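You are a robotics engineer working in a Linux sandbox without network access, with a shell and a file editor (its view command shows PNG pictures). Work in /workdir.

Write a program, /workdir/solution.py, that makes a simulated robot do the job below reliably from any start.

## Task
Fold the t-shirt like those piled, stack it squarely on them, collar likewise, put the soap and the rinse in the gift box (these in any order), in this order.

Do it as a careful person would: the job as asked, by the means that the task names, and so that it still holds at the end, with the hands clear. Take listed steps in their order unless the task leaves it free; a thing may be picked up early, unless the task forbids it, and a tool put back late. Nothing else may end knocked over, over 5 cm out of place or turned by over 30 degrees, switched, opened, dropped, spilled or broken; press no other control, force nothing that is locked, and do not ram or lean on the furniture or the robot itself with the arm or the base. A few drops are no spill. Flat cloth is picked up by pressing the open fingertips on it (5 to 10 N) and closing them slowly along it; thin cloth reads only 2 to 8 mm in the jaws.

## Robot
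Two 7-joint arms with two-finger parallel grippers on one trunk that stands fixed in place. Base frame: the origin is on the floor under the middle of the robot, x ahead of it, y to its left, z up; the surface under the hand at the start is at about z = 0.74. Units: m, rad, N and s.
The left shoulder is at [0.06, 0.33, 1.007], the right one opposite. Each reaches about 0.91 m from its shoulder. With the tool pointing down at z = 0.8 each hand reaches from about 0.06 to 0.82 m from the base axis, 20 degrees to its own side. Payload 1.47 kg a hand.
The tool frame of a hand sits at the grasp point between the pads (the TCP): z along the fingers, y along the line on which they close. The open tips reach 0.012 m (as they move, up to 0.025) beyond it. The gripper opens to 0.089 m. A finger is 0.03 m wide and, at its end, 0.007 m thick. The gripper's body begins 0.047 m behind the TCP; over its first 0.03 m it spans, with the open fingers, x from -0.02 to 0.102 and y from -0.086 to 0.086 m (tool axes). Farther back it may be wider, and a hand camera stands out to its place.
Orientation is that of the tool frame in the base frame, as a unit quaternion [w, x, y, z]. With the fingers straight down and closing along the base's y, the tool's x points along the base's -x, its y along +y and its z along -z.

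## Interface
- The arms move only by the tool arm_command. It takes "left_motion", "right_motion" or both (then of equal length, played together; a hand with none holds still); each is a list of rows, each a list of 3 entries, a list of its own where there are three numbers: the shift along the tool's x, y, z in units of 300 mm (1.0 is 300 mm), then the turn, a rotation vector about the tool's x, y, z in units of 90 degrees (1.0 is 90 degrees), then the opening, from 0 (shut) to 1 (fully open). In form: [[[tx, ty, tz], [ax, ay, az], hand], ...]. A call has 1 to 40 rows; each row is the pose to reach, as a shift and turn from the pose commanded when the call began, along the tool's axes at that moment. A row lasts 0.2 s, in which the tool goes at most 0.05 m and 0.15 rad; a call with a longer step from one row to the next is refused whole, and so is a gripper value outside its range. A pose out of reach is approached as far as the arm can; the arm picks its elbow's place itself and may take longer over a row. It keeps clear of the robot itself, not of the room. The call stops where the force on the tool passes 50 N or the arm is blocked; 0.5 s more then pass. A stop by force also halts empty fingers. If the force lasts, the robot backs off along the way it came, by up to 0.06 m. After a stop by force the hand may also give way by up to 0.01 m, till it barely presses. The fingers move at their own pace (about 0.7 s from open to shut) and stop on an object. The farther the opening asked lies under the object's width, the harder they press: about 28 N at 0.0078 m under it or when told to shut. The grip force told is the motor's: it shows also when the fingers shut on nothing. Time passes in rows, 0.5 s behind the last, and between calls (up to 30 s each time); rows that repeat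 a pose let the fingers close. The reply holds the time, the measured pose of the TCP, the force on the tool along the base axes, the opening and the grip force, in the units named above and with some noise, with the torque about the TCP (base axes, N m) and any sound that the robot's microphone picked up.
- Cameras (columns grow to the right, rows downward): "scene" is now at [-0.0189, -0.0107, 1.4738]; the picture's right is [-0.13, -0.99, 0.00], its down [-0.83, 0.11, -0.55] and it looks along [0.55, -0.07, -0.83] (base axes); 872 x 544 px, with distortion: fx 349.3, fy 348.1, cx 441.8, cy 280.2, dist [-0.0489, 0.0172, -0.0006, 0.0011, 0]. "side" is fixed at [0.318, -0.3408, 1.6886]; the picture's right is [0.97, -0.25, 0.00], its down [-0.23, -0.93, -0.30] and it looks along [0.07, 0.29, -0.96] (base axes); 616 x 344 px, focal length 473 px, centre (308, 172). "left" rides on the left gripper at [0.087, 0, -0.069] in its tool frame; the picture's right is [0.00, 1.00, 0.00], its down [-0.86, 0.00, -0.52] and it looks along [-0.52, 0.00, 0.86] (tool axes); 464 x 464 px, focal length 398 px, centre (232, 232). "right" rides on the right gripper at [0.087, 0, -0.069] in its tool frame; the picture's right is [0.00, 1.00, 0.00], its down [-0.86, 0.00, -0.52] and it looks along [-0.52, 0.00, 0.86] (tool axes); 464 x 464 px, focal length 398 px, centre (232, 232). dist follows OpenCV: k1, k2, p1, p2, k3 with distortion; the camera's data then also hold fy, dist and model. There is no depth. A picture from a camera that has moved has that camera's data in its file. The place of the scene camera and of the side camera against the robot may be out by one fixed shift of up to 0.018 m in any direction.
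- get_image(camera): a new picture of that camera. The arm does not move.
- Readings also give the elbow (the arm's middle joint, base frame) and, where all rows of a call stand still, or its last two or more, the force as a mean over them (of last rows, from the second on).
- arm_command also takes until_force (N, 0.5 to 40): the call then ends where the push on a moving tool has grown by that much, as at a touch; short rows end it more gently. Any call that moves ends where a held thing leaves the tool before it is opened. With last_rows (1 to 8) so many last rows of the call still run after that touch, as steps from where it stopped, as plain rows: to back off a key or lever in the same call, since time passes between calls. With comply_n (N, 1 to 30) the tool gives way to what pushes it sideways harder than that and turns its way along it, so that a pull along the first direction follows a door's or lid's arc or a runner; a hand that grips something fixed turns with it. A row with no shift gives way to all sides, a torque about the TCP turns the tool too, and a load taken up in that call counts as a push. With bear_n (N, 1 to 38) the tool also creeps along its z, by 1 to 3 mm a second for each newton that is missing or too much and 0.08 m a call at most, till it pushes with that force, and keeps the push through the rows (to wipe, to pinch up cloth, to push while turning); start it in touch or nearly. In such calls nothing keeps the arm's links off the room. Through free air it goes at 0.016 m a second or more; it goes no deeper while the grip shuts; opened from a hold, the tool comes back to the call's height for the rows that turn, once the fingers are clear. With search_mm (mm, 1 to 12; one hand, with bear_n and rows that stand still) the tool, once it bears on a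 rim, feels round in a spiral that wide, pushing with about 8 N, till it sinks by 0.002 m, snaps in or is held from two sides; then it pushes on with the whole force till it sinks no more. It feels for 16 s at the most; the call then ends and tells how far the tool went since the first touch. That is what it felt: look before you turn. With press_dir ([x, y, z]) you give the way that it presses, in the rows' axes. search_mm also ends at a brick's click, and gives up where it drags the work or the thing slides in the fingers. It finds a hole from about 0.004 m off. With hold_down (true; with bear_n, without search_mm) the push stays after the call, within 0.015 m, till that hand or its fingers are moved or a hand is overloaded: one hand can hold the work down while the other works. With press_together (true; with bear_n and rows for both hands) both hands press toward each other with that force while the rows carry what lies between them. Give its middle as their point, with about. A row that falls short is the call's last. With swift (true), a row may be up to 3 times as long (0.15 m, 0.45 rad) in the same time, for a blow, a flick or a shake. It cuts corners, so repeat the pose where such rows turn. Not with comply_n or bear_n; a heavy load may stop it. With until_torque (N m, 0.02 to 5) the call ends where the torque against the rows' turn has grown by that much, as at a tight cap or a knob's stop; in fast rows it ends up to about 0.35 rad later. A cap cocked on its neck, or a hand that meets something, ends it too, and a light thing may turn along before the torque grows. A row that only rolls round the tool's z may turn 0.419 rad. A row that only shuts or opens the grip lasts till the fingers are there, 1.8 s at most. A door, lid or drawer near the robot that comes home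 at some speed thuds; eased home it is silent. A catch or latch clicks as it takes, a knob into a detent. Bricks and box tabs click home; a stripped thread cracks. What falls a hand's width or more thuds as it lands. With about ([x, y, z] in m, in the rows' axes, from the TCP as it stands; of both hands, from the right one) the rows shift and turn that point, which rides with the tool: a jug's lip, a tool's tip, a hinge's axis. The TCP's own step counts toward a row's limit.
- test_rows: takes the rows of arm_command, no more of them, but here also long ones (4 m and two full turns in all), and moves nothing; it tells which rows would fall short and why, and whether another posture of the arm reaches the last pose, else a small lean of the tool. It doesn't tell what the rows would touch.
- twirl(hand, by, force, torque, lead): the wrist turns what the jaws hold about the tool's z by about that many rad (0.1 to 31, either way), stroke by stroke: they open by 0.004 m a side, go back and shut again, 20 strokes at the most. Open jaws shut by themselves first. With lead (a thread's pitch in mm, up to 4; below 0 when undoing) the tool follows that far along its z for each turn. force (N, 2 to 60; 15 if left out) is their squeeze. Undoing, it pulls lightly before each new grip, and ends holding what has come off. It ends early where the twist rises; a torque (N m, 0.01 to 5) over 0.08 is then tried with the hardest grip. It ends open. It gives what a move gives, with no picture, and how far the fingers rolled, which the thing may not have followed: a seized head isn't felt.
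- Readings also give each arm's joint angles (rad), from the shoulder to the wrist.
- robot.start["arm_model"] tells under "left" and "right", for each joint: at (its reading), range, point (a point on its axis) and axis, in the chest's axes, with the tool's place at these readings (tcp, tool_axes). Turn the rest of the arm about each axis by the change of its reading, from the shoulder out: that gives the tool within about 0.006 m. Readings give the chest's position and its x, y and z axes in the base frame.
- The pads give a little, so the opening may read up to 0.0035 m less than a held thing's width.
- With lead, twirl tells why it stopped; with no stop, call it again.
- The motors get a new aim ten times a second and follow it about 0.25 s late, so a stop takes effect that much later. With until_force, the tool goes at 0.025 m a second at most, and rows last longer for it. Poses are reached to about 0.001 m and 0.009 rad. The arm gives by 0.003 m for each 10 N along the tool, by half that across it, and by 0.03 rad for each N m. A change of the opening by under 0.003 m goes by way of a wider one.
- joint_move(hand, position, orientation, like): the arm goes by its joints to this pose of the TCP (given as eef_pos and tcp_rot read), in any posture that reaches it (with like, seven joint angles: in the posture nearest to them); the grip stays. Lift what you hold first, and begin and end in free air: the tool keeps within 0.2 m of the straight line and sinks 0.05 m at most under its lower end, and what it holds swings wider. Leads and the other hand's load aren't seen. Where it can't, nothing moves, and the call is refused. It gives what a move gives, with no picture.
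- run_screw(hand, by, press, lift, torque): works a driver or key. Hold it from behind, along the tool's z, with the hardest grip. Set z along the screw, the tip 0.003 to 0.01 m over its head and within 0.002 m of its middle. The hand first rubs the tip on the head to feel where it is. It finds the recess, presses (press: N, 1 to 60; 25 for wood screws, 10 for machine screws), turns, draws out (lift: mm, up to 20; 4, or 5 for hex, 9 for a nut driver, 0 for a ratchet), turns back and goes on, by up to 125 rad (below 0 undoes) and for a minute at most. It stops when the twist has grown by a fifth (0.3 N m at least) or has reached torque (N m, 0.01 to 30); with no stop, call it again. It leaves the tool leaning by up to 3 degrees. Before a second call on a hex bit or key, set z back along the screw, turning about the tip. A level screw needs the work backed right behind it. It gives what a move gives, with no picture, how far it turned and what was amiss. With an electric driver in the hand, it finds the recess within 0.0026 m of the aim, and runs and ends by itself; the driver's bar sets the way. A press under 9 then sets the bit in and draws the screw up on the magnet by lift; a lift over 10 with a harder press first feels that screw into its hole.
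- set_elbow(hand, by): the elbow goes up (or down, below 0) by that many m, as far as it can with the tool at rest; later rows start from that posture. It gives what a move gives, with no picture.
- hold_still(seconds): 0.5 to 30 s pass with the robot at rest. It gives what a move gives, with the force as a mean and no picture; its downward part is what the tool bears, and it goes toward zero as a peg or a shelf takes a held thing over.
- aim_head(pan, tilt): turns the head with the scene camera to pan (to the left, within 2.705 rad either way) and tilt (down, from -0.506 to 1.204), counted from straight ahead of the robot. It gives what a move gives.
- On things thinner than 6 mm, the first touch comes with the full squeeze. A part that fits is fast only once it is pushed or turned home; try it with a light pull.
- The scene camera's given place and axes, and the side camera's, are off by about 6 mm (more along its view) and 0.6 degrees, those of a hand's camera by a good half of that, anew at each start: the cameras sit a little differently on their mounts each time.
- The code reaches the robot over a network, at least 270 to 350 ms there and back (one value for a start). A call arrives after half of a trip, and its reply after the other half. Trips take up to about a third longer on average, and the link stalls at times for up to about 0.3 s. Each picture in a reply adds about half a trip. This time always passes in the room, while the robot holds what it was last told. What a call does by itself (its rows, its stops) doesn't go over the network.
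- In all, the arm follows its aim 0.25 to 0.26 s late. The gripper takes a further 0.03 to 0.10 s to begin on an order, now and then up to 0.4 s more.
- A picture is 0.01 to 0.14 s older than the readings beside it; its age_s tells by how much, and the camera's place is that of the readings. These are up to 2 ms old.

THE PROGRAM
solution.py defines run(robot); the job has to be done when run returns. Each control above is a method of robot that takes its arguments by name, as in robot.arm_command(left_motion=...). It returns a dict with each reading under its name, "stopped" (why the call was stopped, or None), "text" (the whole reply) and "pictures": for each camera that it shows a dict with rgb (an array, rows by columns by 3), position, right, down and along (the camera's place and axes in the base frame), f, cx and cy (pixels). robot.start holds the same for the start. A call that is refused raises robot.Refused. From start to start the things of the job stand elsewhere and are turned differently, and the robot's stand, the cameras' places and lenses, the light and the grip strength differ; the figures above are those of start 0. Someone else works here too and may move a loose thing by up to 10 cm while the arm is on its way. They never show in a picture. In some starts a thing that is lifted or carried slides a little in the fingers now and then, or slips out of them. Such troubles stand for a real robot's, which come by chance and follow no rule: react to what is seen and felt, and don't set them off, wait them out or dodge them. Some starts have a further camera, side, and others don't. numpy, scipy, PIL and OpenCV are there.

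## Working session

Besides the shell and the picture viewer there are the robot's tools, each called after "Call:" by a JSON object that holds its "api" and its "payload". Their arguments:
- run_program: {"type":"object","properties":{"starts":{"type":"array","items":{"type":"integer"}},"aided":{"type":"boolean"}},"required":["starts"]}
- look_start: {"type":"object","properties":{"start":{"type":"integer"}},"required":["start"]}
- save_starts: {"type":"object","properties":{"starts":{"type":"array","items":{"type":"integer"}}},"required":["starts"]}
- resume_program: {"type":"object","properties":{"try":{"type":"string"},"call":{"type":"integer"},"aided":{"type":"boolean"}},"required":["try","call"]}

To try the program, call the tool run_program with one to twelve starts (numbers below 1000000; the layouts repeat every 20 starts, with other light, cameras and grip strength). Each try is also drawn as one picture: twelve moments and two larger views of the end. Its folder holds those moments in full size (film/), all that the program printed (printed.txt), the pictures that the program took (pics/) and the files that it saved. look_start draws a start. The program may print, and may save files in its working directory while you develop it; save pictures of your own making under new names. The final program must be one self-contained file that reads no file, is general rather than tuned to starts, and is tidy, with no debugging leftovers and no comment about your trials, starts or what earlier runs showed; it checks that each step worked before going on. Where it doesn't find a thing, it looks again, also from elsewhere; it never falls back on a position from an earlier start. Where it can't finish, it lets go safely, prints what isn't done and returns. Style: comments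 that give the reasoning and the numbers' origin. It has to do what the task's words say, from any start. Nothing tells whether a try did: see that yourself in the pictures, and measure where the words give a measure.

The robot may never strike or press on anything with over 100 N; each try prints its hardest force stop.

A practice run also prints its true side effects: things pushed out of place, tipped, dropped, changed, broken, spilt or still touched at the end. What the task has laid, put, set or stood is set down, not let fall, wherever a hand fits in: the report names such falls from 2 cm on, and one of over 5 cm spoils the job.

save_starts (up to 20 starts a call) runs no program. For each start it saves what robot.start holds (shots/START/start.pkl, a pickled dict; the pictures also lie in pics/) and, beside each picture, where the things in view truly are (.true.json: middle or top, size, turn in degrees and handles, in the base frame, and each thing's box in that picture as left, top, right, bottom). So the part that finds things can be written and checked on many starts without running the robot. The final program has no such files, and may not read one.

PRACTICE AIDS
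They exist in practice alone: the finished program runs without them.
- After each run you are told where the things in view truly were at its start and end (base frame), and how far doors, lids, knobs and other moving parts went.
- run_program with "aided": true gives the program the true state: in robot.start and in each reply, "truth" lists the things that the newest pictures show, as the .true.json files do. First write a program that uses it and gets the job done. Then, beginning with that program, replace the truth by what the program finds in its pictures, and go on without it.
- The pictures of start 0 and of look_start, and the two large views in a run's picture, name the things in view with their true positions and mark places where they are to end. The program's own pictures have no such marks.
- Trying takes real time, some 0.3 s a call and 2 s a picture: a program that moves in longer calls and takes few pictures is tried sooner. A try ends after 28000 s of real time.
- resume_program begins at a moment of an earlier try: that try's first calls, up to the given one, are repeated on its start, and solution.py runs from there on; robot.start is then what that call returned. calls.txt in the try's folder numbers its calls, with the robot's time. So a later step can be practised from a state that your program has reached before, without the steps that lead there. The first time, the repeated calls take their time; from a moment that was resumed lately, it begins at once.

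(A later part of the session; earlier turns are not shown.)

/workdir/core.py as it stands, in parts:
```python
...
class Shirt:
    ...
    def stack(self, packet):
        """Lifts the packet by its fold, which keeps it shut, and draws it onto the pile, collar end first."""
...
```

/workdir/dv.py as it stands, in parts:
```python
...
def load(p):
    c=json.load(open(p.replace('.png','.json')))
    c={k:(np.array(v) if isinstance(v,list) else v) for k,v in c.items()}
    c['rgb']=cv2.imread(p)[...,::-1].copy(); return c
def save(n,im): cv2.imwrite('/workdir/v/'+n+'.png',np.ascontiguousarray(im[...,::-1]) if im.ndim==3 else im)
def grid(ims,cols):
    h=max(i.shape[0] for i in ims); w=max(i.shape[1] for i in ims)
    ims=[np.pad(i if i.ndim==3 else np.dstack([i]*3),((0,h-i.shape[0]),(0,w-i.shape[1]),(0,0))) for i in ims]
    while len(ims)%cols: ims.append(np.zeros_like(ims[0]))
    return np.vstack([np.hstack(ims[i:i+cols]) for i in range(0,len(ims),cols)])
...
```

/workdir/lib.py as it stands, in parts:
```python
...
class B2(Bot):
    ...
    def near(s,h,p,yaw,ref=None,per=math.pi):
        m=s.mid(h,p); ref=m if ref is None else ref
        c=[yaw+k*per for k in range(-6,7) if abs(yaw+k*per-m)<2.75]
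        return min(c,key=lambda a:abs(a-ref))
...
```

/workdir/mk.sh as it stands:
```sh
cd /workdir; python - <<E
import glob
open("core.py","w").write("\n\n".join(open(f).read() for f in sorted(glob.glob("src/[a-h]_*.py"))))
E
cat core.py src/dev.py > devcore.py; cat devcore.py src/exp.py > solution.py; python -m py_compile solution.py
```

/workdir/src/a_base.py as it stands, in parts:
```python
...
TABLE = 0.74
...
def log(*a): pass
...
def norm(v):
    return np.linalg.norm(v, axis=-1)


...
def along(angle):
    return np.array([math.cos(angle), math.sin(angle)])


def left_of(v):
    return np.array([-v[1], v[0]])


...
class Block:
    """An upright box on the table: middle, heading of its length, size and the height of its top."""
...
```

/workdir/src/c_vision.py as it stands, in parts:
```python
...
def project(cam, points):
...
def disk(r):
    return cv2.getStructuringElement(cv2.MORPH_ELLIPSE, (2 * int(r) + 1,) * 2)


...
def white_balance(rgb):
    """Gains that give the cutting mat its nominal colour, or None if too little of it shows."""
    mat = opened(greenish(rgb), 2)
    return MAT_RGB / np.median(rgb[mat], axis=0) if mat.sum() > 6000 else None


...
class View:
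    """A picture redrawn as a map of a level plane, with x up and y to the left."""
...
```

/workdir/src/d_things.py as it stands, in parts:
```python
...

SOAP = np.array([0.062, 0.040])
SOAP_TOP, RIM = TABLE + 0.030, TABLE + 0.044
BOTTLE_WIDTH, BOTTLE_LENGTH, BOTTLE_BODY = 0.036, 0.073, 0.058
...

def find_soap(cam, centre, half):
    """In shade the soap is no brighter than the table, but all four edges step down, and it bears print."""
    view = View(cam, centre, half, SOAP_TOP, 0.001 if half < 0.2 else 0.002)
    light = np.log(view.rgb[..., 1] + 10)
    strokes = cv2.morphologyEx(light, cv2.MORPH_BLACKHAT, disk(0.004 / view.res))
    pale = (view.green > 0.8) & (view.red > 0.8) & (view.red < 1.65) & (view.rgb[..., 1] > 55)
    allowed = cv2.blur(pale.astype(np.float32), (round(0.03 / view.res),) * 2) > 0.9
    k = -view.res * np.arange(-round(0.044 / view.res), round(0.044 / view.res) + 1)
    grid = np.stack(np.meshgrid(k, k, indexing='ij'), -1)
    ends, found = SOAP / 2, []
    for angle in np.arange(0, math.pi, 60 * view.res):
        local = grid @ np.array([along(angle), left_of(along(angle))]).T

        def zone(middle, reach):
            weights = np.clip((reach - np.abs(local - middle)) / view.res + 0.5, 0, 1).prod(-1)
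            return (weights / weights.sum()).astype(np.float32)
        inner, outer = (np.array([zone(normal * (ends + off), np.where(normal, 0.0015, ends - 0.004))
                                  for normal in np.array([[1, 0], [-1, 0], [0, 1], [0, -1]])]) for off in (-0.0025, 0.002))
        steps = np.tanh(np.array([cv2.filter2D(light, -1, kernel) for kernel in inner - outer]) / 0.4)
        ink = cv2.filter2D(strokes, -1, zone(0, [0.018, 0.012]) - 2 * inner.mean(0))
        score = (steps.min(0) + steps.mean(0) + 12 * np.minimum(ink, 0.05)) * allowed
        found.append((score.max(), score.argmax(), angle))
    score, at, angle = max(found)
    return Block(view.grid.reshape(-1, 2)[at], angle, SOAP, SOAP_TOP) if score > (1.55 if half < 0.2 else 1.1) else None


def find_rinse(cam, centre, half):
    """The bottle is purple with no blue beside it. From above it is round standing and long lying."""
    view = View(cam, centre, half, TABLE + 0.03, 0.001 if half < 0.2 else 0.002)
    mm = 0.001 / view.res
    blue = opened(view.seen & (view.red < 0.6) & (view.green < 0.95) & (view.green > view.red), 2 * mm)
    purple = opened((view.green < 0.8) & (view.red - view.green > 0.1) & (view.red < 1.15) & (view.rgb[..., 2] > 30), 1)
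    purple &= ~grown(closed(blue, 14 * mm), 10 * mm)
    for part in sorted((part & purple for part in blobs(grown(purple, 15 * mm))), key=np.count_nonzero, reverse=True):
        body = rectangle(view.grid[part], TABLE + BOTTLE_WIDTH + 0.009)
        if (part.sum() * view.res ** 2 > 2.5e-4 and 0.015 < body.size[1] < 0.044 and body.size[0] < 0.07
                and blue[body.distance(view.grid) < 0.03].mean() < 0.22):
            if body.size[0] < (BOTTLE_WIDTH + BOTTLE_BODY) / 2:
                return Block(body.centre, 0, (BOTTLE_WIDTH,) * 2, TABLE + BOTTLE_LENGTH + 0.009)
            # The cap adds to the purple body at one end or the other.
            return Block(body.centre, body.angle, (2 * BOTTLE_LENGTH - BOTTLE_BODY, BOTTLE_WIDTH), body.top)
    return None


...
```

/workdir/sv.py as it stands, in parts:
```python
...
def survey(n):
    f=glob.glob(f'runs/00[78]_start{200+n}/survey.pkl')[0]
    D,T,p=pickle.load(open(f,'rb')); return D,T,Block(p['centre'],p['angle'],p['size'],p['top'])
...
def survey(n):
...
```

```bash
cd /workdir; cat src/g_shirt.py src/h_run.py src/exp.py src/dev.py
```

```text
# ---------------------------------------------------------------- handling the shirt

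PINCH_GAP = 0.04
FARTHEST_EYE = 0.61


class Shirt:
    def __init__(self, bench):
        self.bench, self.arms = bench, bench.arms
        self.spot, self.last_grips, self.trailing = None, [], None

    # ---- seeing

    def loose_cloth(self, view):
        """The largest piece of dyed cloth beside the pile, or None."""
        mask = view.dyed() & ~view.covered_by(self.bench.things['pile'], 0.01) & ~view.covered_by(self.bench.things['rinse'])
        parts = blobs(opened(mask, 1))
        return parts[0] if parts and parts[0].sum() * view.res ** 2 > 0.003 else None

    def look(self, height=HIGH):
        """A view from above with the shirt's outline, taken again until the shirt is well within it."""
        for _ in range(4):
            if self.spot is None:
                view = self.bench.overview(TABLE + 0.02)
                cloth = self.loose_cloth(view)
                self.spot = np.array([self.bench.edge + 0.25, 0]) if cloth is None else view.grid[cloth].mean(0)
            view = View(self.bench.look_down(self.spot, height, 'left' if self.spot[1] > -0.2 else 'right'), self.spot)
            cloth = self.loose_cloth(view)
            if cloth is None:
                self.spot, height = None, HIGH
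                continue
            view.set_cloth(cloth)
            middle = (view.outline.min(0) + view.outline.max(0)) / 2
            off, self.spot = norm(middle - self.spot), middle
            if off < 0.04 or (off < 0.12 and not (grown(cloth, 2) & ~view.seen).any()):
                log('view', view)
                return view
        raise Trouble('the t-shirt is not to be seen')

    def room(self, points, *without):
        """How far points are from what a pinch must keep off; the pile's board is 0.025 m wider than the pile."""
        points = np.asarray(points)
        return np.min([points[..., 0] - self.bench.edge + 0.015] + [block.distance(points) - 0.02 * (name == 'pile')
                      for name, block in self.bench.things.items() if name not in without], 0)

    def best_lie(self, *without):
        """Where the shirt has most room, and the hands with it, lying on its front with the collar away."""
        rim = np.vstack([np.linspace(a, b, 6) for a, b in zip(OUTLINE, np.roll(OUTLINE, 1, 0))])
        grips = [(side * u, v) for side in (-1, 1) for u, v in ((HALF_WIDTH, HEM_V + 0.03), (0.22, 0.06))]
        nearest = min(self.bench.edge + 0.035 - HEM_V, FARTHEST_EYE)
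        trials = []
        for x, y, angle in itertools.product(np.arange(nearest, FARTHEST_EYE + 0.001, 0.015), np.arange(-0.25, 0.25, 0.01),
                                             np.arange(-0.3, 0.31, 0.1)):
            pose = Pose((x, y), angle, BACK)
            crowding = sum((np.maximum(0.07 - block.distance(pose.at(rim)), 0) ** 2).sum() for block in self.bench.blocks(*without))
            cramped = np.maximum(0.04 - self.room(pose.at(grips), *without), 0).sum()
            trials.append((30 * crowding + 30 * cramped + 30 * max(x - 0.5, 0) ** 2 + 2 * x + 2 * angle ** 2 + 2 * y ** 2, pose))
        return min(trials, key=lambda trial: trial[0])[1]

    def work_zone(self):
        lie = self.best_lie('soap', 'rinse')
        return Block(lie.at((0, -0.02)), lie.angle, (0.56, 0.56), TABLE)

    # ---- gripping

    def pinch(self, way, gap=PINCH_GAP, thick=0.004, force=6):
        """Presses the open fingertips on the cloth at the way's points and closes them; lets go if that fails."""
        hands = list(way)
        floor = max(goal['p'][2] for goal in way.values()) - (TIP - tip_reach(gap))
        if len(hands) == 1:
            self.bench.park()
        if not (self.bench.approach(amended(way, z=floor + 0.13, gap=gap)) and self.arms.move(each(hands, z=floor + 0.055), tag='down')):
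            return False
        self.arms.move(each(hands, z=floor + thick + 0.005), until_force=5, tag='touch')
        above = max(self.arms.tip(hand)[2] for hand in hands) - floor
        if above < thick + 0.03:
            self.arms.move({**each(hands), 'rows': 2 + math.ceil(max(above, 0) / 0.005)}, each(hands, gap=0), bear_n=force, tag='pinch')
            if len(self.holding(hands)) == len(hands):
                return True
        self.let_go(hands, gap)
        return False

    def holding(self, hands):
        return [hand for hand in hands if 0.001 < self.arms.gap(hand) < 0.025]

    def let_go(self, hands, gap=PINCH_GAP):
        self.arms.move(each(hands, gap=gap), each(hands, by=[0, 0, 0.03]), each(hands, by=[0, 0, 0.09]), tag='release')

    def give_up_hold(self, hands, middle):
        """After a slip or a snag: lets the cloth that is still held down toward the middle of the free table."""
        held = self.holding(hands)
        if held:
            shift = middle - np.mean([self.arms.tip(hand)[:2] for hand in held], 0)
            self.arms.move(each(held, by=xyz(shift / 2, 0)),
                           {h: dict(p=xyz(self.arms.tip(h)[:2] + shift, TABLE + 0.05)) for h in held}, tag='give up')
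        self.let_go(hands)
        self.spot, self.trailing, self.last_grips = None, None, []

    # ---- spreading

    def hang_and_lay(self, grips, closings, span, layouts, straighten=False):
        """Picks the cloth up at two points, pulls it taut between the hands and lays it out.

        A layout is (heading of the line from the first grip to the second, path of their middle, steps, extra cost).
        The path begins where the cloth hangs; steps are the row lengths toward its further points."""
        grips = np.array(grips)
        middle, line, apart = grips.mean(0), heading(grips[1] - grips[0]), norm(grips[1] - grips[0])
        slack = min(apart, span - 0.03)
        options = []
        for layout in layouts:
            goal, path, _, extra = layout
            turn = wrap(goal - line)
            ends = [c + turn + (wrap(line - c, math.pi) if straighten else 0) for c in closings]
            tracks = []
            for side, grip, start, end in zip((-0.5, 0.5), grips, closings, ends):
                track = [Stop(xyz(grip, TABLE + 0.002), start, pinch=True, gap=PINCH_GAP), Stop(xyz(grip, TABLE + 0.1), start)]
                for s, rise in ((0.3, 0.6), (0.65, 0.95), (1, 1)):
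                    place = middle + s * (path[0][:2] - middle) + side * (apart + s * (slack - apart)) * along(line + s * turn)
                    track.append(Stop(xyz(place, TABLE + rise * (path[0][2] - TABLE)), start + s * (end - start)))
                tracks.append(track + [Stop(p + xyz(side * span * along(goal), 0), end) for p in path[1:]])
            cost, ways, hands = plan(tracks, self.bench.blocks())
            options.append((cost + extra, ways, hands, layout))
        _, ways, hands, (goal, path, steps, _) = min(options, key=lambda option: option[0])
        log('lay plan', [round(o[0], 2) for o in options], hands, goal)
        self.last_grips, self.trailing = list(grips), None
        if not self.pinch(ways[0]):
            return False
        outward = dict(zip(hands, (xyz(-along(goal), 0), xyz(along(goal), 0))))
        laid = self.arms.move(*ways[1:5], tag='lift') and len(self.holding(hands)) == 2
        if laid:
            self.arms.move({h: dict(by=outward[h] * (span + 0.02 - slack) / 2) for h in hands}, until_force=2.0, tag='stretch')
            # The hands stop a little late, so they give 0.008 m back.
            reached = (self.arms.tip(hands[1]) - self.arms.tip(hands[0])) @ outward[hands[1]] - 0.008
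            rest = [{'step': step, **{h: {**way[h], 'p': way[h]['p'] + outward[h] * (reached - span) / 2} for h in hands}}
                    for way, step in zip(ways[5:], steps)]
            laid = len(self.holding(hands)) == 2 and self.arms.move(*rest, swift=max(steps) > 0.05, tag='lay')
        if not laid:
            self.give_up_hold(hands, self.best_lie().at((0, -0.1)))
            return False
        self.last_grips, self.trailing = [self.arms.tip(h)[:2] for h in hands], unit((path[1] - path[-1])[:2])
        self.spot = path[-1][:2] + 0.18 * self.trailing
        self.let_go(hands)
        return True

    def crosswise(self, path, extra):
        """The four ways to lay the shirt across the table; path holds (y from the middle, height)."""
        centre = np.array([self.bench.edge + 0.23, self.best_lie().at((0, -0.1))[1]])
        return [(goal, [xyz(centre + [0, way * y], TABLE + z) for y, z in path], [0.045] * len(path), extra)
                for goal in (0, math.pi) for way in (-1, 1)]

    def shake_out(self, view):
        """Hangs the shirt by two of its corners and lays it across the table, to bring the hem to light."""
        tips = [tip for tip in sharp_tips(view) if self.room(tip[0] + 0.015 * tip[1]) > 0.025]

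        def merit(pair):
            (a, _, blunt_a), (b, _, blunt_b) = pair
            if not self.last_grips:
                return norm(a - b) - 0.5 * (blunt_a + blunt_b)
            # Once the shirt is drawn out, neighbouring corners open it; opposite ones only make a rope of it.
            sideways = (view.outline - a) @ left_of(unit(b - a))
            again = all(norm(np.array(self.last_grips) - point).min() < 0.06 for point in (a, b))
            return min(norm(a - b), 0.3) - 0.5 * (blunt_a + blunt_b) - 1.5 * min(sideways.max(), -sideways.min()) - 0.15 * again
        pairs = [pair for pair in itertools.combinations(tips, 2) if norm(pair[0][0] - pair[1][0]) > 0.13]
        if not pairs:
            return self.draw_out(view)
        pair = max(pairs, key=merit)
        log('tips', pair)
        layouts = self.crosswise(X.get('path1', ((-0.18, 0.33), (-0.1, 0.29), (0.18, 0.12), (0.15, 0.012))), 0)
        return self.hang_and_lay([point + 0.015 * inward for point, inward, _ in pair],
                                 [heading(left_of(inward)) for _, inward, _ in pair], X.get('span1', 0.32), layouts)

    def draw_out(self, view):
        """Lifts the shirt by one point so that it falls open, and draws it out along the free table."""
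        points = view.grid[opened(view.cloth, 4) | ~view.cloth.any()]
        points = points[self.room(points) > min(0.04, self.room(points).max() - 0.002)]
        self.hang_from(xyz(points[np.argmin(norm(points - view.grid[view.cloth].mean(0)))], TABLE + 0.002))

    def hang_from(self, grip):
        lie = self.best_lie()
        path = [xyz(lie.at((0, v)), TABLE + z) for v, z in ((0.05, 0.48), (0.08, 0.36), (-0.15, 0.12), (-0.22, 0.02))]
        options = []
        for closing in (0, math.pi / 2):
            track = [Stop(grip, closing, pinch=True, gap=PINCH_GAP), Stop(grip + [0, 0, 0.3], closing)] + [Stop(p, closing) for p in path]
            options.append(plan([track], self.bench.blocks()))
        _, ways, hands = min(options, key=lambda option: option[0])
        if self.pinch(ways[0], thick=0.015):
            shakes = [{**amended(ways[2], by=[0, 0, drop]), 'step': 0.12} for drop in (-0.12, 0, -0.12, 0)]
            if (self.arms.move(*ways[1:3], tag='lift') and self.arms.move(*shakes, swift=True, tag='shake')
                    and self.arms.move(*ways[3:], tag='lay')):
                self.let_go(hands)
            else:
                self.give_up_hold(hands, lie.at((0, -0.1)))
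        self.spot, self.trailing, self.last_grips = None, None, []

    def lay_by_hem(self, corners):
        """Hangs the shirt by the ends of its hem, swings it away from the robot and draws it back, front down."""
        lie = self.best_lie()
        log('hem', corners, lie)
        path = [xyz(lie.at((0, HEM_V + 0.012 + v)), TABLE + z)
                for v, z in X.get('path2', ((0.22, 0.47), (0.45, 0.48), (0.44, 0.42), (0.27, 0.095), (0, 0.01)))]
        across = self.crosswise(((0, 0.45), (-0.14, 0.38), (-0.14, 0.22), (0, 0.05), (0.14, 0.012)), 15)
        return self.hang_and_lay([point + 0.025 * inward + 0.012 * up for point, inward, up in corners], [heading(c[1]) for c in corners],
                                 0.28, [(heading(lie.eu), path, (0.12, 0.1, 0.12, 0.05), 0)] + across, straighten=True)

    def open_hem(self, view, body):
        """The hem's corners, if the lower part of the shirt lies open enough to tell them."""
        guesses = [(SKIRT.refine(view, body), 0.3)] if body.misfit < 0.3 else []
        guesses.append((SKIRT.find(view), 0.22))
        if self.trailing is not None:
            # What trailed behind the hands is most likely the hem, so a poorer match will do there.
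            guesses.append((SKIRT.find(view, toward=heading(-self.trailing)), 0.42))
        log('hem guesses', guesses)
        for pose, limit in guesses:
            corners = hem_corners(view, pose)
            if (pose.misfit < limit and 0.22 < norm(corners[0][0] - corners[1][0]) < 0.37
                    and all(self.room(point + 0.025 * inward + 0.012 * up) > 0.022 for point, inward, up in corners)):
                return corners
        return None

    def spread(self):
        """Works on the shirt until it lies flat on its front, collar away; returns the view and the pose."""
        hem_lays = 0
        for _ in range(X.get('lays', 10)):
            view = self.look()
            body = BODY.find(view)
            log('fit', body, view.cloth.sum() * view.res ** 2)
            if (body.face == BACK and body.misfit < 0.11 + 0.025 * hem_lays and abs(wrap(body.angle)) < 0.5
                    and norm(body.origin - self.best_lie().origin) < 0.06):
                return view, body
            corners = self.open_hem(view, body)
            if corners:
                hem_lays += self.lay_by_hem(corners)
                self.trailing = None
            else:
                self.shake_out(view)
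        raise Trouble('the t-shirt would not lie flat')

    # ---- folding

    def fold_over(self, edges, ends, thick, land):
        """Takes the cloth's rim at the points edges, with one finger beside it, and lays it on the points ends."""
        inset, tracks = PINCH_GAP / 2 - 0.006, []
        for edge, end in zip(edges, ends):
            way, reach = unit(end - edge), norm(end - edge)
            start, finish = edge + inset * way, end - 0.016 * way
            track = [Stop(xyz(start, TABLE + 0.002), heading(way), pinch=True, gap=PINCH_GAP)]
            for angle in np.linspace(0, math.pi, 6)[1:]:
                # A flattened arc keeps the cloth slack, so that the part on the table is not dragged.
                s = ((1 - math.cos(angle)) / 2 + angle / math.pi) / 2
                height = 0.004 + land * s + 0.78 * math.sin(angle) * max(reach / 2 - inset, 0.015)
                track.append(Stop(xyz(start + s * (finish - start), TABLE + height), heading(way)))
            tracks.append(track)
        cost, ways, hands = plan(tracks, self.bench.blocks())
        log('fold plan', round(cost, 2), hands, edges, ends)
        if not self.pinch(ways[0], PINCH_GAP, thick, 6 if thick < 0.008 else 8):
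            return False
        if not self.arms.move(*ways[1:], tag='fold'):
            # After a slip the other hand goes to the nearer end of its arc.
            self.arms.move(min(amended(ways[0], by=[0, 0, land]), ways[-1],
                               key=lambda goal: sum(norm(goal[h]['p'] - self.arms.tip(h)) for h in hands)), tag='rescue')
        # The fingers leave along the fold's way, which smooths the flap out instead of plucking it up.
        self.arms.move(each(hands, gap=0.025), each(hands, by=xyz(0.025 * way, 0.004)), each(hands, by=xyz(0.02 * way, 0.03)),
                       each(hands, by=[0, 0, 0.09]), tag='sweep')
        return True

    def loose_rims(self, view, pose, side, crease):
        """Where one side of the shirt still reaches beyond the crease: a grip (u, v) near the hem and one on the sleeve."""
        uv = pose.uv(view.outline)
        low = uv[np.argmax(np.where(uv[:, 1] < -0.12, side * uv[:, 0] - 1.3 * uv[:, 1], -9)), 1] + 0.022
        high = np.clip(uv[np.argmax(np.where(np.abs(uv[:, 1] - 0.06) < 0.08, side * uv[:, 0], -9)), 1] - 0.012, 0.02, 0.10)
        rims = []
        for v in (low + np.arange(0, 0.09, 0.006), high + np.array([0, 0.015, -0.015, 0.03, -0.03, 0.045, -0.045, -0.06, -0.08])):
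            places = np.array([(extent(view, pose, 0, at)[int(side > 0)], at) for at in v])
            places = places[side * places[:, 0] > crease + 0.025]
            free = places[self.room(pose.at(places - [side * 0.014, 0])) > 0.032]
            if len(free):
                rims.append(free[0])
        return rims

    def fold_side(self, view, pose, side, crease):
        """Folds one side in at u = side * crease; the cloth rolls, so the fold comes to lie 0.01 m inside the aim."""
        for _ in range(3):
            rims = self.loose_rims(view, pose, side, crease)
            if not rims:
                break
            aim = side * (crease + X.get('roll', 0.010))
            self.fold_over([pose.at(rim) for rim in rims], [pose.at((2 * aim - u, v)) for u, v in rims], 0.004, 0.008)
            view = self.look()
            report(view, pose, 'side')
        return view

    def fold_half(self, view, pose):
        """Lays the collar end on the hem end, which turns the front up."""
        for _ in range(3):
            middle = np.nanmedian([extent(view, pose, 0, v).mean() for v in (0, 0.04, 0.08, 0.11)])
            target = np.nanmedian([extent(view, pose, 0, v).mean() for v in (-0.22, -0.18, -0.14)])
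            hem, neck = extent(view, pose, 1, middle, 0.07)
            if neck - hem < 0.34:
                break
            mirror = min(2 * (neck - FOLDED[0]), hem + neck)
            shoulders = [(middle + u, extent(view, pose, 1, middle + u)[1]) for u in (-0.068, 0.068)]
            self.fold_over([pose.at(s) for s in shoulders], [pose.at((u - middle + target, mirror - v)) for u, v in shoulders], 0.009, 0.014)
            self.spot = pose.at((0, -0.13))
            view = self.look(0.5)
            report(view, pose, 'half')
        return view

    def fold(self, leeway):
        """Folds the shirt in thirds and then in half; returns the packet, or None if it is not like the stock."""
        view, pose = self.spread()
        report(view, pose, 'flat')
        half = FOLDED[1] / 2
        first = -1
        view = self.fold_side(view, pose, first, half)
        shifted = HALVES[-first].refine(view, pose)
        log('shifted', shifted)
        if shifted.misfit < 0.25:
            pose = shifted
        done = np.nanmedian([first * extent(view, pose, 0, v)[int(first > 0)] for v in (-0.2, -0.12, -0.04, 0.04, 0.1)])
        view = self.fold_side(view, pose, -first, np.clip(FOLDED[1] - done, half - 0.01, half + 0.01))
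        view = self.fold_half(view, pose)
        return self.packet(view, leeway)

    @staticmethod
    def packet(view, leeway):
        """The folded shirt as a Block headed toward its collar, if size, shape and face are those of the stock."""
        face, outline = STOCK.find(view, (FRONT,)), rectangle(view.outline, TABLE + 0.025)
        angle = face.angle + wrap(outline.angle - face.angle, math.pi / 2)
        local = Pose(outline.centre, angle, FRONT)
        across = np.nanmedian([extent(view, local, 0, v) for v in np.linspace(-0.08, 0.06, 6)], 0)
        lengthwise = np.array([np.nanmedian([extent(view, local, 1, u)[0] for u in (-0.05, 0, 0.05)]), extent(view, local, 1, 0, 0.07)[1]])
        packet = Block(local.at((across.mean(), lengthwise.mean())), angle, (np.ptp(lengthwise), np.ptp(across)), outline.top)
        stray = packet.distance(view.outline).max()
        log('packet', packet, face, 'stray', stray)
        if face.misfit < 0.3 * leeway and np.abs(packet.size - FOLDED).max() < 0.025 * leeway and stray < 0.025 * leeway:
            return packet
        return None

    # ---- stacking

    def stack(self, packet):
        """Lifts the packet by its fold, which keeps it shut, and draws it onto the pile, collar end first."""
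        pile, gap = self.bench.things['pile'], 0.05
        inset = gap / 2 - 0.007
        reach, source, target = packet.size[0] - inset, along(packet.angle), along(pile.angle)
        grip = packet.centre - source * (packet.size[0] / 2 - inset)
        goal = pile.centre - target * (packet.size[0] / 2 - inset - X.get('ahead', 0.014))
        options = []
        for turn in np.array([0, -2 * math.pi]) + (pile.angle - packet.angle) % (2 * math.pi):
            track = [Stop(xyz(grip, TABLE + 0.002), packet.angle, pinch=True, gap=gap)]
            track += [Stop(xyz(grip + source * reach * d, TABLE + reach * h), packet.angle) for d, h in ((0.08, 0.3), (0.4, 0.75), (0.7, 1.1))]
            a, b = (xyz(xy, pile.top + reach + 0.03) for xy in (grip + 0.7 * reach * source, goal + 0.95 * reach * target))
            track += [Stop(a + s * (b - a), packet.angle + s * turn) for s in (0, 0.5, 1)]
            track += [Stop(xyz(goal + target * reach * d, pile.top + 0.008 + reach * h), packet.angle + turn)
                      for d, h in ((0.9, 0.97), (0.6, 0.8), (0.25, 0.45), (0.05, 0.12), (0, 0))]
            options.append(plan([track], self.bench.blocks()))
        cost, ways, hands = min((option for option in options if option), key=lambda option: option[0])
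        log('carry plan', round(cost, 2), hands)
        if not self.pinch(ways[0], gap, 0.018):
            return False
        if self.arms.move(*ways[1:7], tag='carry') and self.holding(hands) and self.arms.move(*ways[7:], tag='lay'):
            self.let_go(hands)
            return True
        self.give_up_hold(hands, packet.centre)
        return False

    def stacked(self):
        pile = self.bench.things['pile']
        z = pile.top + 0.015
        cam = self.bench.look_down(pile.centre, 0.45, z=z)
        pose = self.bench.stock_pose(cam, pile.centre, z)
        view = View(cam, pile.centre, z=z)
        view.set_cloth(blobs(view.dyed())[0])
        log('view', view)
        log('stacked', pose, 'off', (pose.at(STOCK.anchor) - pile.centre) @ pile.axes.T, math.degrees(wrap(pose.angle - pile.angle)),
            'stray', pile.distance(view.outline).max())
        return True

    def fold_and_stack(self):
        packet = self.fold(X.get('leeway', 1))
        if not packet:
            raise Trouble('the fold is not like the stock')
        self.bench.locate_pile()
        for _ in range(2):
            if self.stack(packet):
                break
        self.stacked()
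# ---------------------------------------------------------------- the job

def work(robot):
    bench = Bench(robot)
    shirt, soap, rinse = Shirt(bench), Gift(bench, 'soap'), Gift(bench, 'rinse')

    def prepare():
        bench.survey()
        zone = shirt.work_zone()
        rinse.put_aside(zone)
        soap.put_aside(zone)

    # The soap goes in first: the gripper's body would meet a bottle that stands in the box.
    steps = [('look over the table and make room', prepare), ('fold the t-shirt and stack it', shirt.fold_and_stack),
             ('put the soap in the gift box', soap.pack), ('put the rinse in the gift box', rinse.pack)]
    if X.get('nocloth'): del steps[1]
    try:
        while steps:
            steps[0][1]()
            steps.pop(0)
    except (Trouble, robot.Refused) as trouble:
        print(f'Stopped: {trouble}. Not done: ' + '; '.join(name for name, _ in steps) + '.')
    bench.park()
def run(robot):
    X.update(nocloth=1)
    work(robot)
import os, time, pickle
N = int(os.getcwd().split('start')[-1].split('_')[0]) if 'start' in os.getcwd() else 0
T0 = time.time(); NV = [0]
def P(*a):
    with open('log.txt', 'a') as f: print(*a, file=f)
def log(*a):
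    if a and isinstance(a[0], Arms):
        s = a[0]; L = s.reply
        def one(h):
            st = s.state[h]; e = arm_shape(h, st[:3], st[3], st[None, 4:6], 0.04)[0][0, -2]
            return f"{h[0]}:{np.round(st[:3],3).tolist()} y={st[3]:.2f} l={np.round(st[4:6],2).tolist()} g={s.gap(h):.4f} F={s.force(h).tolist()} e={norm(e-L[h+'_elbow']):.2f}"
        R = {h: a[3].get(h) or [s.state[h]] * len(next(iter(a[3].values()))) for h in HANDS}
        def cl(p, q):
            B = [arm_shape(h, r[:3], r[3], r[None, 4:6], r[6])[0][0] for h, r in zip(HANDS, (p, q))]
            return (norm(B[0][:, None] - B[1]) - RADII[:, None] - RADII).min()
        c = min(cl(p, q) for p, q in zip(R['left'], R['right']))
        P(f"c={c:.2f}[{time.time()-T0:5.0f}s t={L['t']:.1f}] {a[1]} {'STOP' if L['stopped'] else ''}{' SHORT' if a[2] else ''}", one('left'), one('right'))
        for l in L['text'].split('\n'):
            if l and not any(l.startswith(k) for k in ('t:', 'left_', 'right_', 'chest', 'head pan', 'left joints', 'right joints')): P('   >', l[:200])
    elif a and a[0] == 'view':
        v = a[1]; im = np.clip(v.rgb, 0, 255).astype(np.uint8).copy()
        cv2.imwrite(f'view{NV[0]:02d}.png', im[..., ::-1]); pickle.dump((v.cam, v.centre, v.z), open(f'view{NV[0]:02d}.pkl', 'wb')); P('view', NV[0], np.round(v.centre, 3)); NV[0] += 1
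    else:
        with np.printoptions(precision=3, suppress=True): P(*a)
def report(view, pose, tag):
    log(tag, pose, '\n   u:', {v: np.round(extent(view, pose, 0, v) * 1000).tolist() for v in (-0.24, -0.18, -0.12, -0.06, 0, 0.06, 0.11)},
        '\n   v:', {u: np.round(extent(view, pose, 1, u) * 1000).tolist() for u in (-0.14, -0.07, 0, 0.07, 0.14)})
```

```bash
cd /workdir; cat lg.sh sheet.py sv.py data.py dv.py t8.py fake.py; ls runs | head -100; ls old
```

```text
grep -vE "\] look|^view|\] over|\] travel" /workdir/runs/$1/log.txt | sed 's/np.float64//g; s/array//g; s/, /,/g; s/ e=[0-9.]*//g; s/l=\[-*0.0,-*0.0\] //g; s/l:\[0.5,0.42,1.0\][^r]*r:/r:/; s/r:\[0.5,-0.42,1.0\].*//; s/^c=[0-9.-]*\[ *[0-9]*s /[/' | grep -v "^   >" | cut -c1-${2:-200}
import sys
from dv import *
run=sys.argv[1]; starts=sys.argv[2].split(','); S=int(sys.argv[3]) if len(sys.argv)>3 else 230; sel=sys.argv[4] if len(sys.argv)>4 else ':'
rows=[]
for s in starts:
    fs=eval('sorted(glob.glob(f"runs/{run}_start{s}/view*.png"))['+sel+']')
    rows.append([lab(cv2.resize(cv2.imread(f)[30:-30,30:-30,::-1],(S,S),interpolation=cv2.INTER_AREA),s+':'+f[-6:-4]) for f in fs])
n=max(map(len,rows)); z=np.zeros((S,S,3),np.uint8)
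save('a',grid([im for r in rows for im in r+[z]*(n-len(r))],n))
from data import *
def survey(n):
    f=glob.glob(f'runs/00[78]_start{200+n}/survey.pkl')[0]
    D,T,p=pickle.load(open(f,'rb')); return D,T,Block(p['centre'],p['angle'],p['size'],p['top'])
def bal(c): return np.clip(c['rgb']*c['gain'],0,255).astype(np.uint8)
def survey(n):
    f=glob.glob(f'runs/00[78]_start{200+n}/survey.pkl')[0]
    D,T,p=pickle.load(open(f,'rb')); G={}
    for k,c in D.items():
        cam='scene' if k=='head' else 'left' if k in('L','C','P0','P1') else 'right'
        g=white_balance(c['rgb'])
        if g is not None: G[cam]=g
        c['gain']=G[cam]
    return D,T,Block(p['centre'],p['angle'],p['size'],p['top'])
from devcore import *
import dv,glob
from dv import save,grid,lab
def getview(f,pile=None):
    cam,c,z=pickle.load(open(f,'rb')); v=View(cam,c,z=z); m=opened(v.dyed(),1)
    parts=blobs(m); parts=[p for p in parts if p.sum()*v.res**2>0.004]
    v.set_cloth(min(parts,key=lambda p:norm(v.grid[p].mean(0)-c))); return v
def oldview(f):
    cam=dv.load(f); cam['gain']=white_balance(cam['rgb']); v=View(cam,[0.45,0.03]); parts=[p for p in blobs(opened(v.dyed(),1)) if p.sum()*v.res**2>0.004]
    v.set_cloth(min(parts,key=lambda p:norm(v.grid[p].mean(0)-v.centre))); return v
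def img(v): return np.clip(v.rgb,0,255).astype(np.uint8).copy()
def pt(v,p): return tuple(np.round(v.px(p)).astype(int).tolist())
import json,glob,sys,os,pickle
from lib import *
def load(p):
    c=json.load(open(p.replace('.png','.json')))
    c={k:(np.array(v) if isinstance(v,list) else v) for k,v in c.items()}
    c['rgb']=cv2.imread(p)[...,::-1].copy(); return c
def save(n,im): cv2.imwrite('/workdir/v/'+n+'.png',np.ascontiguousarray(im[...,::-1]) if im.ndim==3 else im)
def grid(ims,cols):
    h=max(i.shape[0] for i in ims); w=max(i.shape[1] for i in ims)
    ims=[np.pad(i if i.ndim==3 else np.dstack([i]*3),((0,h-i.shape[0]),(0,w-i.shape[1]),(0,0))) for i in ims]
    while len(ims)%cols: ims.append(np.zeros_like(ims[0]))
    return np.vstack([np.hstack(ims[i:i+cols]) for i in range(0,len(ims),cols)])
def lab(im,t):
    im=np.ascontiguousarray(im); cv2.putText(im,t,(3,14),0,0.45,(0,0,0),3); cv2.putText(im,t,(3,14),0,0.45,(255,255,0),1); return im
from sv import *
for n in range(20):
    D,T,p=survey(n); t=T['soap']; c=np.array(t['centre'][:2]); out=[]
    for k,ce,h in (('R',(0.5,-0.33),0.33),('soap',c+0.01,0.14),('soap2',c+0.01,0.14),('head',(0.5,-0.3),0.35)):
        t0=time.time(); b,s=find_soap(D[k],ce,h); out.append(f"{np.round((b.centre-c)*1000)} {math.degrees(wrap(b.angle-math.radians(t['yaw']+90),math.pi)):3.0f} s={s:.2f}")
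    F=[]
    for k,ce,h in (('R',(0.5,-0.33),0.33),('L',(0.5,0.33),0.33),('C',(0.5,0),0.33),('rinse',T['rinse']['centre'],0.14)):
        cam=dict(D[k]); im=cam['rgb'].copy(); u=project(cam,np.array(t['centre'])); r=int(0.03*398/(cam['position'][2]-0.76)); cv2.circle(im,tuple(np.clip(u,-9999,9999).astype(int).tolist()),r,(20,60,40),-1); cam['rgb']=im
        F.append(round(float(find_soap(cam,ce,h)[1]),2))
    print(n,*out,F,sep='  ')
# kinematic dry run with canned pictures, to catch plain bugs
import sys,pickle,os,json
from devcore import *
import dv
class Fake:
    class Refused(Exception): pass
    def __init__(s,start):
        s.start=pickle.load(open(f'/workdir/shots/{start}/start.pkl','rb')); s.r=dict(s.start); s.pics=[]; s.T=list(pickle.load(open(f'/workdir/shots/{start}/T.pkl','rb')).values())
    def aim_head(s,**k): return s.r
    def get_image(s,camera):
        return dict(truth=s.T,pictures={camera:s.pics[0]})
    def arm_command(s,**k):
        r=dict(s.r,stopped=None,text='')
        for h in HANDS:
            if h+'_motion' not in k: continue
            m=k[h+'_motion']; assert len(m)<=40
            w,x,y,z=r[h+'_tcp_rot']; R=Rotation.from_quat([x,y,z,w]); pp=np.zeros(3); pr=Rotation.identity(); f=3 if k.get('swift') else 1
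            for t,a,g in m:
                t=np.array(t)*0.3; q=Rotation.from_rotvec(np.array(a)*math.pi/2)
                assert norm(t-pp)<=0.05*f and (pr.inv()*q).magnitude()<=0.15*f; pp,pr=t,q
            r[h+'_eef_pos']=(np.array(r[h+'_eef_pos'])+R.apply(pp)).tolist(); q=(R*pr).as_quat(); r[h+'_tcp_rot']=[q[3],*q[:3]]; r[h+'_finger_gap']=max(g*0.089,0.004); n=len(m)
        r['t']+=0.2*n+0.8; s.r=r; return r
if __name__=='__main__':
    os.makedirs('/tmp/f',exist_ok=True); os.chdir('/tmp/f'); open('log.txt','w')
    r=Fake(13); job=Job(r); X.update(across=1,half=1,carry=0,sweep=0.02,lays=1)
    r.pics=[dv.load('/workdir/shots/13/pics/000_left.png')]
    job.travel({h: dict(z=1.05, yaw=math.pi) for h in HANDS}, job.parking()); truth_scene(job)
    v=job.see_shirt(); job.shake_out(v,0)
    r.pics=[dv.load('/workdir/runs/005_start33/pics/'+sorted(f for f in os.listdir('/workdir/runs/005_start33/pics') if f.endswith('left.png'))[1])]
    v=job.see_shirt(); job.lay_by_hem(v,SKIRT.find(v))
    r.pics=[dv.load('/workdir/runs/005_start26/pics/'+sorted(f for f in os.listdir('/workdir/runs/005_start26/pics') if f.endswith('left.png'))[1])]
    job.stack(*job.fold())
002_start1
003_start0
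004_start0
004_start20
004_start24
004_start4
004_start40
004_start44
005_start106
005_start113
005_start13
005_start26
005_start33
005_start46
005_start53
005_start6
005_start66
005_start73
005_start86
005_start93
006_start108
006_start113
006_start13
006_start28
006_start33
006_start48
006_start53
006_start68
006_start73
006_start8
006_start88
006_start93
007_start200
007_start201
007_start202
007_start203
007_start204
007_start205
007_start206
007_start207
007_start208
007_start209
008_start210
008_start211
008_start212
008_start213
008_start214
008_start215
008_start216
008_start217
008_start218
008_start219
009_start220
009_start221
009_start222
009_start224
009_start226
009_start228
009_start229
009_start231
009_start232
009_start234
009_start236
009_start237
e_job.py
exp.py
exp_fold.py
```

View /workdir/start0/pics/000_scene.png

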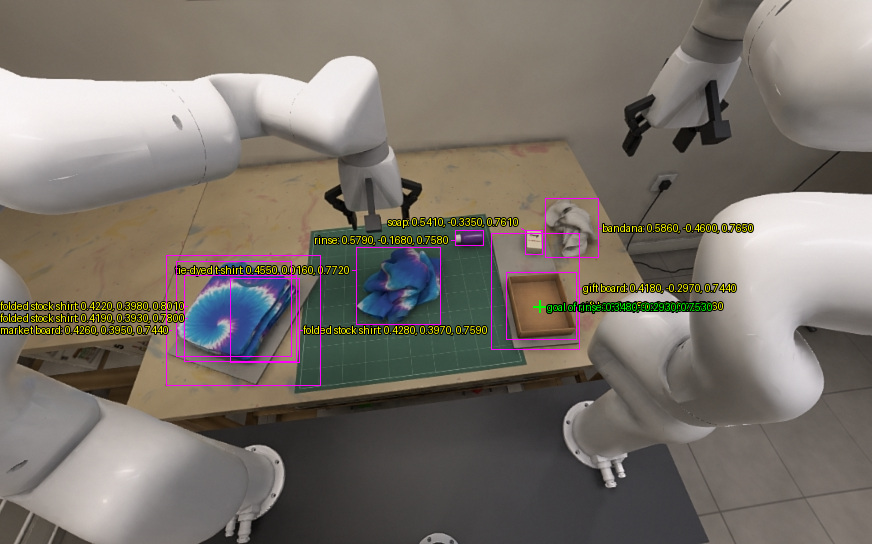

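```bash
cd /workdir; sh lg.sh 009_start232 170 | head -70; ls runs/009_start232 runs/009_start232/pics | head -70
```

```text
pile Block([0.4155,0.3956],-4.4,[0.232,0.199],0.799) [Pose([0.3588,0.4028],353.8,-1,misfit 0.058),Pose([0.3588,0.4013],353.5,-1,misfit 0.052)]
located soap Block([0.537,-0.272],58.4,[0.062,0.04],0.770)
located rinse Block([0.6825,-0.2355],0.0,[0.088,0.036],0.785)
located gift box Block([0.399,-0.283],180.0,[0.148,0.124],0.784)
survey 0.252 {'pile': Block([0.4155,0.3956],-4.4,[0.232,0.199],0.799),'soap': Block([0.537,-0.272],58.4,[0.062,0.04],0.770),'rinse': Block([0.6825,-0.2355],0.0,[0.088,0.0
located rinse Block([0.6821,-0.2356],177.9,[0.088,0.036],0.785)
[t=48.4] rinse  r:[0.682,-0.236,0.793] y=3.10 g=0.0577 F=[-0.5,0.5,-0.3]
[t=51.8] rinse  r:[0.682,-0.236,0.752] y=3.10 g=0.0577 F=[0.8,0.4,-0.4]
[t=54.7] rinse STOP r:[0.682,-0.236,0.737] y=3.11 g=0.0577 F=[-0.5,0.6,0.8]
[t=55.8] rinse  r:[0.682,-0.236,0.744] y=3.11 g=0.0577 F=[-0.1,0.5,0.3]
[t=57.8] rinse  r:[0.682,-0.236,0.744] y=3.11 g=0.0350 F=[-0.6,-0.7,0.2]
[t=62.2] carry  r:[0.403,-0.415,0.806] y=3.11 g=0.0350 F=[-1.1,0.4,-0.1]
[t=67.8] rinse STOP SHORT r:[0.403,-0.415,0.744] y=3.11 g=0.0350 F=[0.6,-0.1,0.0]
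[t=69.0] rinse  r:[0.403,-0.415,0.744] y=3.11 g=0.0462 F=[-0.7,0.2,-0.4]
[t=70.9] rinse  r:[0.403,-0.415,0.88] y=3.11 g=0.0460 F=[0.1,-0.6,-0.4]
located rinse Block([0.4035,-0.4144],177.5,[0.088,0.036],0.785)
located soap Block([0.537,-0.272],58.4,[0.062,0.04],0.770)
[t=81.1] soap  r:[0.537,-0.272,0.778] y=4.16 g=0.0614 F=[0.0,-0.4,-0.1]
[t=83.1] soap  r:[0.537,-0.272,0.752] y=4.16 g=0.0614 F=[-0.3,0.0,-0.7]
[t=85.2] soap STOP SHORT r:[0.536,-0.272,0.745] y=4.16 g=0.0614 F=[0.2,0.4,0.5]
[t=86.2] soap  r:[0.536,-0.272,0.753] y=4.16 g=0.0614 F=[-0.1,0.5,0.1]
[t=88.2] soap  r:[0.536,-0.272,0.753] y=4.16 g=0.0400 F=[0.1,-0.1,0.2]
[t=91.8] carry STOP SHORT r:[0.374,-0.401,0.808] y=4.16 g=0.0001 F=[0.8,0.0,1.1]
[t=93.2] soap  r:[0.374,-0.401,0.808] y=4.16 g=0.0502 F=[-0.6,0.0,1.0]
[t=94.7] soap  r:[0.374,-0.401,0.88] y=4.16 g=0.0502 F=[-0.3,-0.2,-0.1]
runs/009_start232:
calls.txt
film
film.png
log.txt
pics
printed.txt
solution.py

runs/009_start232/pics:
000_left.json
000_left.png
000_right.json
000_right.png
000_scene.json
000_scene.png
000_side.json
000_side.png
006_scene.json
006_scene.png
008_left.json
008_left.png
011_left.json
011_left.png
013_left.json
013_left.png
017_right.json
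017_right.png
020_right.json
020_right.png
022_right.json
022_right.png
025_right.json
025_right.png
027_right.json
027_right.png
030_right.json
030_right.png
032_right.json
032_right.png
035_right.json
035_right.png
037_right.json
037_right.png
051_right.json
051_right.png
054_right.json
054_right.png
056_right.json
056_right.png
069_right.json
069_right.png
072_right.json
072_right.png
075_right.json
075_right.png
077_right.json
077_right.png
080_right.json
080_right.png
084_left.json
084_left.png
086_left.json
086_left.png
090_right.json
090_right.png
093_right.json
093_right.png
095_right.json
095_right.png
```

```bash
cd /workdir; cat > t9.py <<'E'
from data import *
ims=[dv.load(f'runs/009_start232/pics/{n}_right.png')['rgb'] for n in ('056','069','072','075','077','080')]
save('a',grid(ims,3))
E
python t9.py
```

```text
(no output)
```

View /workdir/v/a.png

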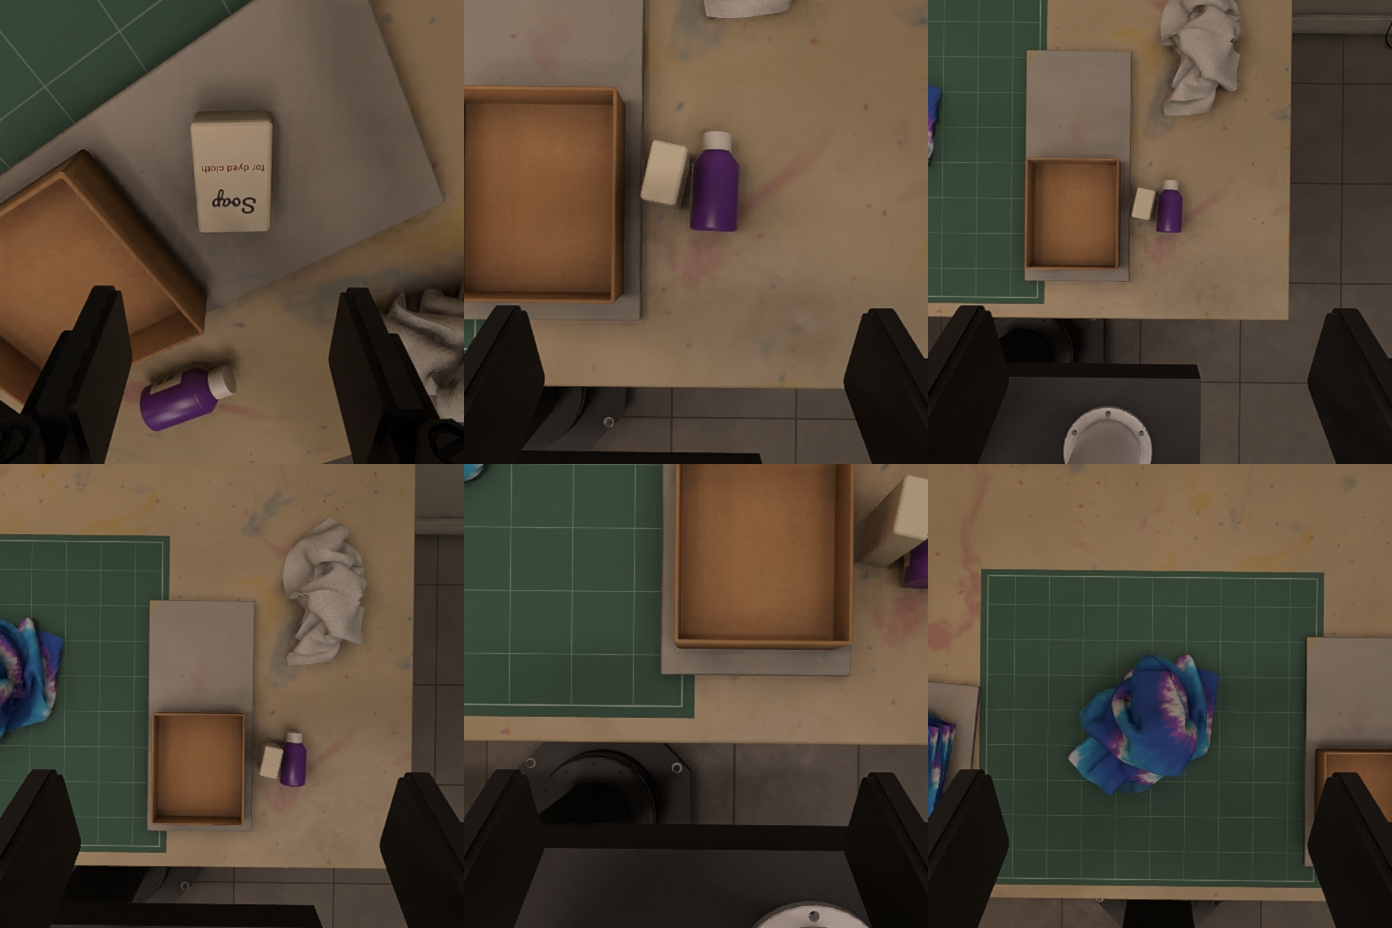

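```bash
cd /workdir; python - <<'E'
import re
s=open('src/d_things.py').read()
a=s.index('def find_soap'); b=s.index('def find_rinse')
s=s[:a]+'''def soap_face(cam, centre, half, size, top):
    """The pale rectangle of this size that fits best: (score, Block).

    In shade the soap is no brighter than the table, but all four edges step down, and its top bears print."""
    view = View(cam, centre, half, top, 0.001 if half < 0.2 else 0.002)
    light = np.log(view.rgb[..., 1] + 10)
    strokes = cv2.morphologyEx(light, cv2.MORPH_BLACKHAT, disk(0.004 / view.res))
    pale = (view.green > 0.8) & (view.red > 0.8) & (view.red < 1.65) & (view.rgb[..., 1] > 55)
    allowed = cv2.blur(pale.astype(np.float32), (round(0.75 * size[1] / view.res),) * 2) > 0.9
    k = -view.res * np.arange(-round(0.044 / view.res), round(0.044 / view.res) + 1)
    grid = np.stack(np.meshgrid(k, k, indexing='ij'), -1)
    ends, found = np.array(size) / 2, []
    for angle in np.arange(0, math.pi, 60 * view.res):
        local = grid @ np.array([along(angle), left_of(along(angle))]).T

        def zone(middle, reach):
            weights = np.clip((reach - np.abs(local - middle)) / view.res + 0.5, 0, 1).prod(-1)
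            return (weights / weights.sum()).astype(np.float32)
        inner, outer = (np.array([zone(normal * (ends + off), np.where(normal, 0.0015, ends - 0.004))
                                  for normal in np.array([[1, 0], [-1, 0], [0, 1], [0, -1]])]) for off in (-0.0025, 0.002))
        steps = np.tanh(np.array([cv2.filter2D(light, -1, kernel) for kernel in inner - outer]) / 0.4)
        ink = cv2.filter2D(strokes, -1, zone(0, [0.018, 0.012]) - 2 * inner.mean(0)) * (size[1] > 0.03)
        score = (steps.min(0) + steps.mean(0) + 12 * np.minimum(ink, 0.05)) * allowed
        found.append((score.max(), score.argmax(), angle))
    score, at, angle = max(found)
    return score, Block(view.grid.reshape(-1, 2)[at], angle, size, top)


def find_soap(cam, centre, half):
    score, soap = soap_face(cam, centre, half, SOAP[:2], TABLE + 0.006 + SOAP[2])
    return soap if score > (1.55 if half < 0.2 else 1.1) else None


'''+s[b:]
s=s.replace("SOAP = np.array([0.062, 0.040])\nSOAP_TOP, RIM = TABLE + 0.030, TABLE + 0.044","SOAP, RIM = np.array([0.062, 0.040, 0.024]), TABLE + 0.044")
open('src/d_things.py','w').write(s)
E
sh mk.sh; cat > t8.py <<'E'
from sv import *
PO=[((0.062,0.04),0.77),((0.062,0.024),0.784),((0.04,0.024),0.805)]
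for n in ('069','072','075'):
    c=dv.load(f'runs/009_start232/pics/{n}_right.png'); c['gain']=white_balance(dv.load('runs/009_start232/pics/080_right.png')['rgb'])
    print(n,[soap_face(c,(0.39,-0.39),0.16 if n=='069' else 0.33,*p) for p in PO])
for n in range(20):
    D,T,p=survey(n); t=T['soap']; c=np.array(t['centre'][:2]); out=[]
    out.append([round(float(soap_face(D['soap'],c,0.16,*p)[0]),2) for p in PO])
    for k,ce,h in (('R',(0.5,-0.33),0.33),('rinse',T['rinse']['centre'],0.16),('soap',c,0.16)):
        cam=dict(D[k]); im=cam['rgb'].copy(); u=project(cam,np.array(t['centre'])); r=int(0.03*398/(cam['position'][2]-0.76)); cv2.circle(im,tuple(np.clip(u,-9999,9999).astype(int).tolist()),r,(20,60,40),-1); cam['rgb']=im
        o=[]
        for p in PO:
            s,b=soap_face(cam,ce,h,*p); near=min(T,key=lambda k:norm(np.array(T[k]['centre'][:2])-b.centre)) if s>0.8 else ''
            o.append(f'{s:.2f}{near[:5]}')
        out.append(o)
    print(n,*out)
E
time python t8.py
```

```text
069 [(np.float32(1.0347133), Block([0.511, -0.232],134.1,[0.062, 0.04],0.770)), (np.float32(0.84276164), Block([0.4, -0.375],134.1,[0.062, 0.024],0.784)), (np.float32(1.74212), Block([0.411, -0.379],168.4,[0.04, 0.024],0.805))]
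072 [(np.float32(1.1334529), Block([0.67, -0.714],41.3,[0.062, 0.04],0.770)), (np.float32(1.302437), Block([0.25, -0.106],158.1,[0.062, 0.024],0.784)), (np.float32(1.6378253), Block([0.412, -0.378],171.9,[0.04, 0.024],0.805))]
075 [(np.float32(1.1469465), Block([0.282, -0.148],110.0,[0.062, 0.04],0.770)), (np.float32(0.9554583), Block([0.28, -0.152],75.6,[0.062, 0.024],0.784)), (np.float32(1.6723351), Block([0.412, -0.378],165.0,[0.04, 0.024],0.805))]Traceback (most recent call last):
  File "/workdir/t8.py", line 13, in <module>
    s,b=soap_face(cam,ce,h,*p); near=min(T,key=lambda k:norm(np.array(T[k]['centre'][:2])-b.centre)) if s>0.8 else ''
                                     ~~~^^^^^^^^^^^^^^^^^^^^^^^^^^^^^^^^^^^^^^^^^^^^^^^^^^^^^^^^^^^^
  File "/workdir/t8.py", line 13, in <lambda>
    s,b=soap_face(cam,ce,h,*p); near=min(T,key=lambda k:norm(np.array(T[k]['centre'][:2])-b.centre)) if s>0.8 else ''
                                                                      ~~~~^^^^^^^^^^
KeyError: 'centre'

real	0m10.939s
user	0m10.985s
sys	0m0.116s
```

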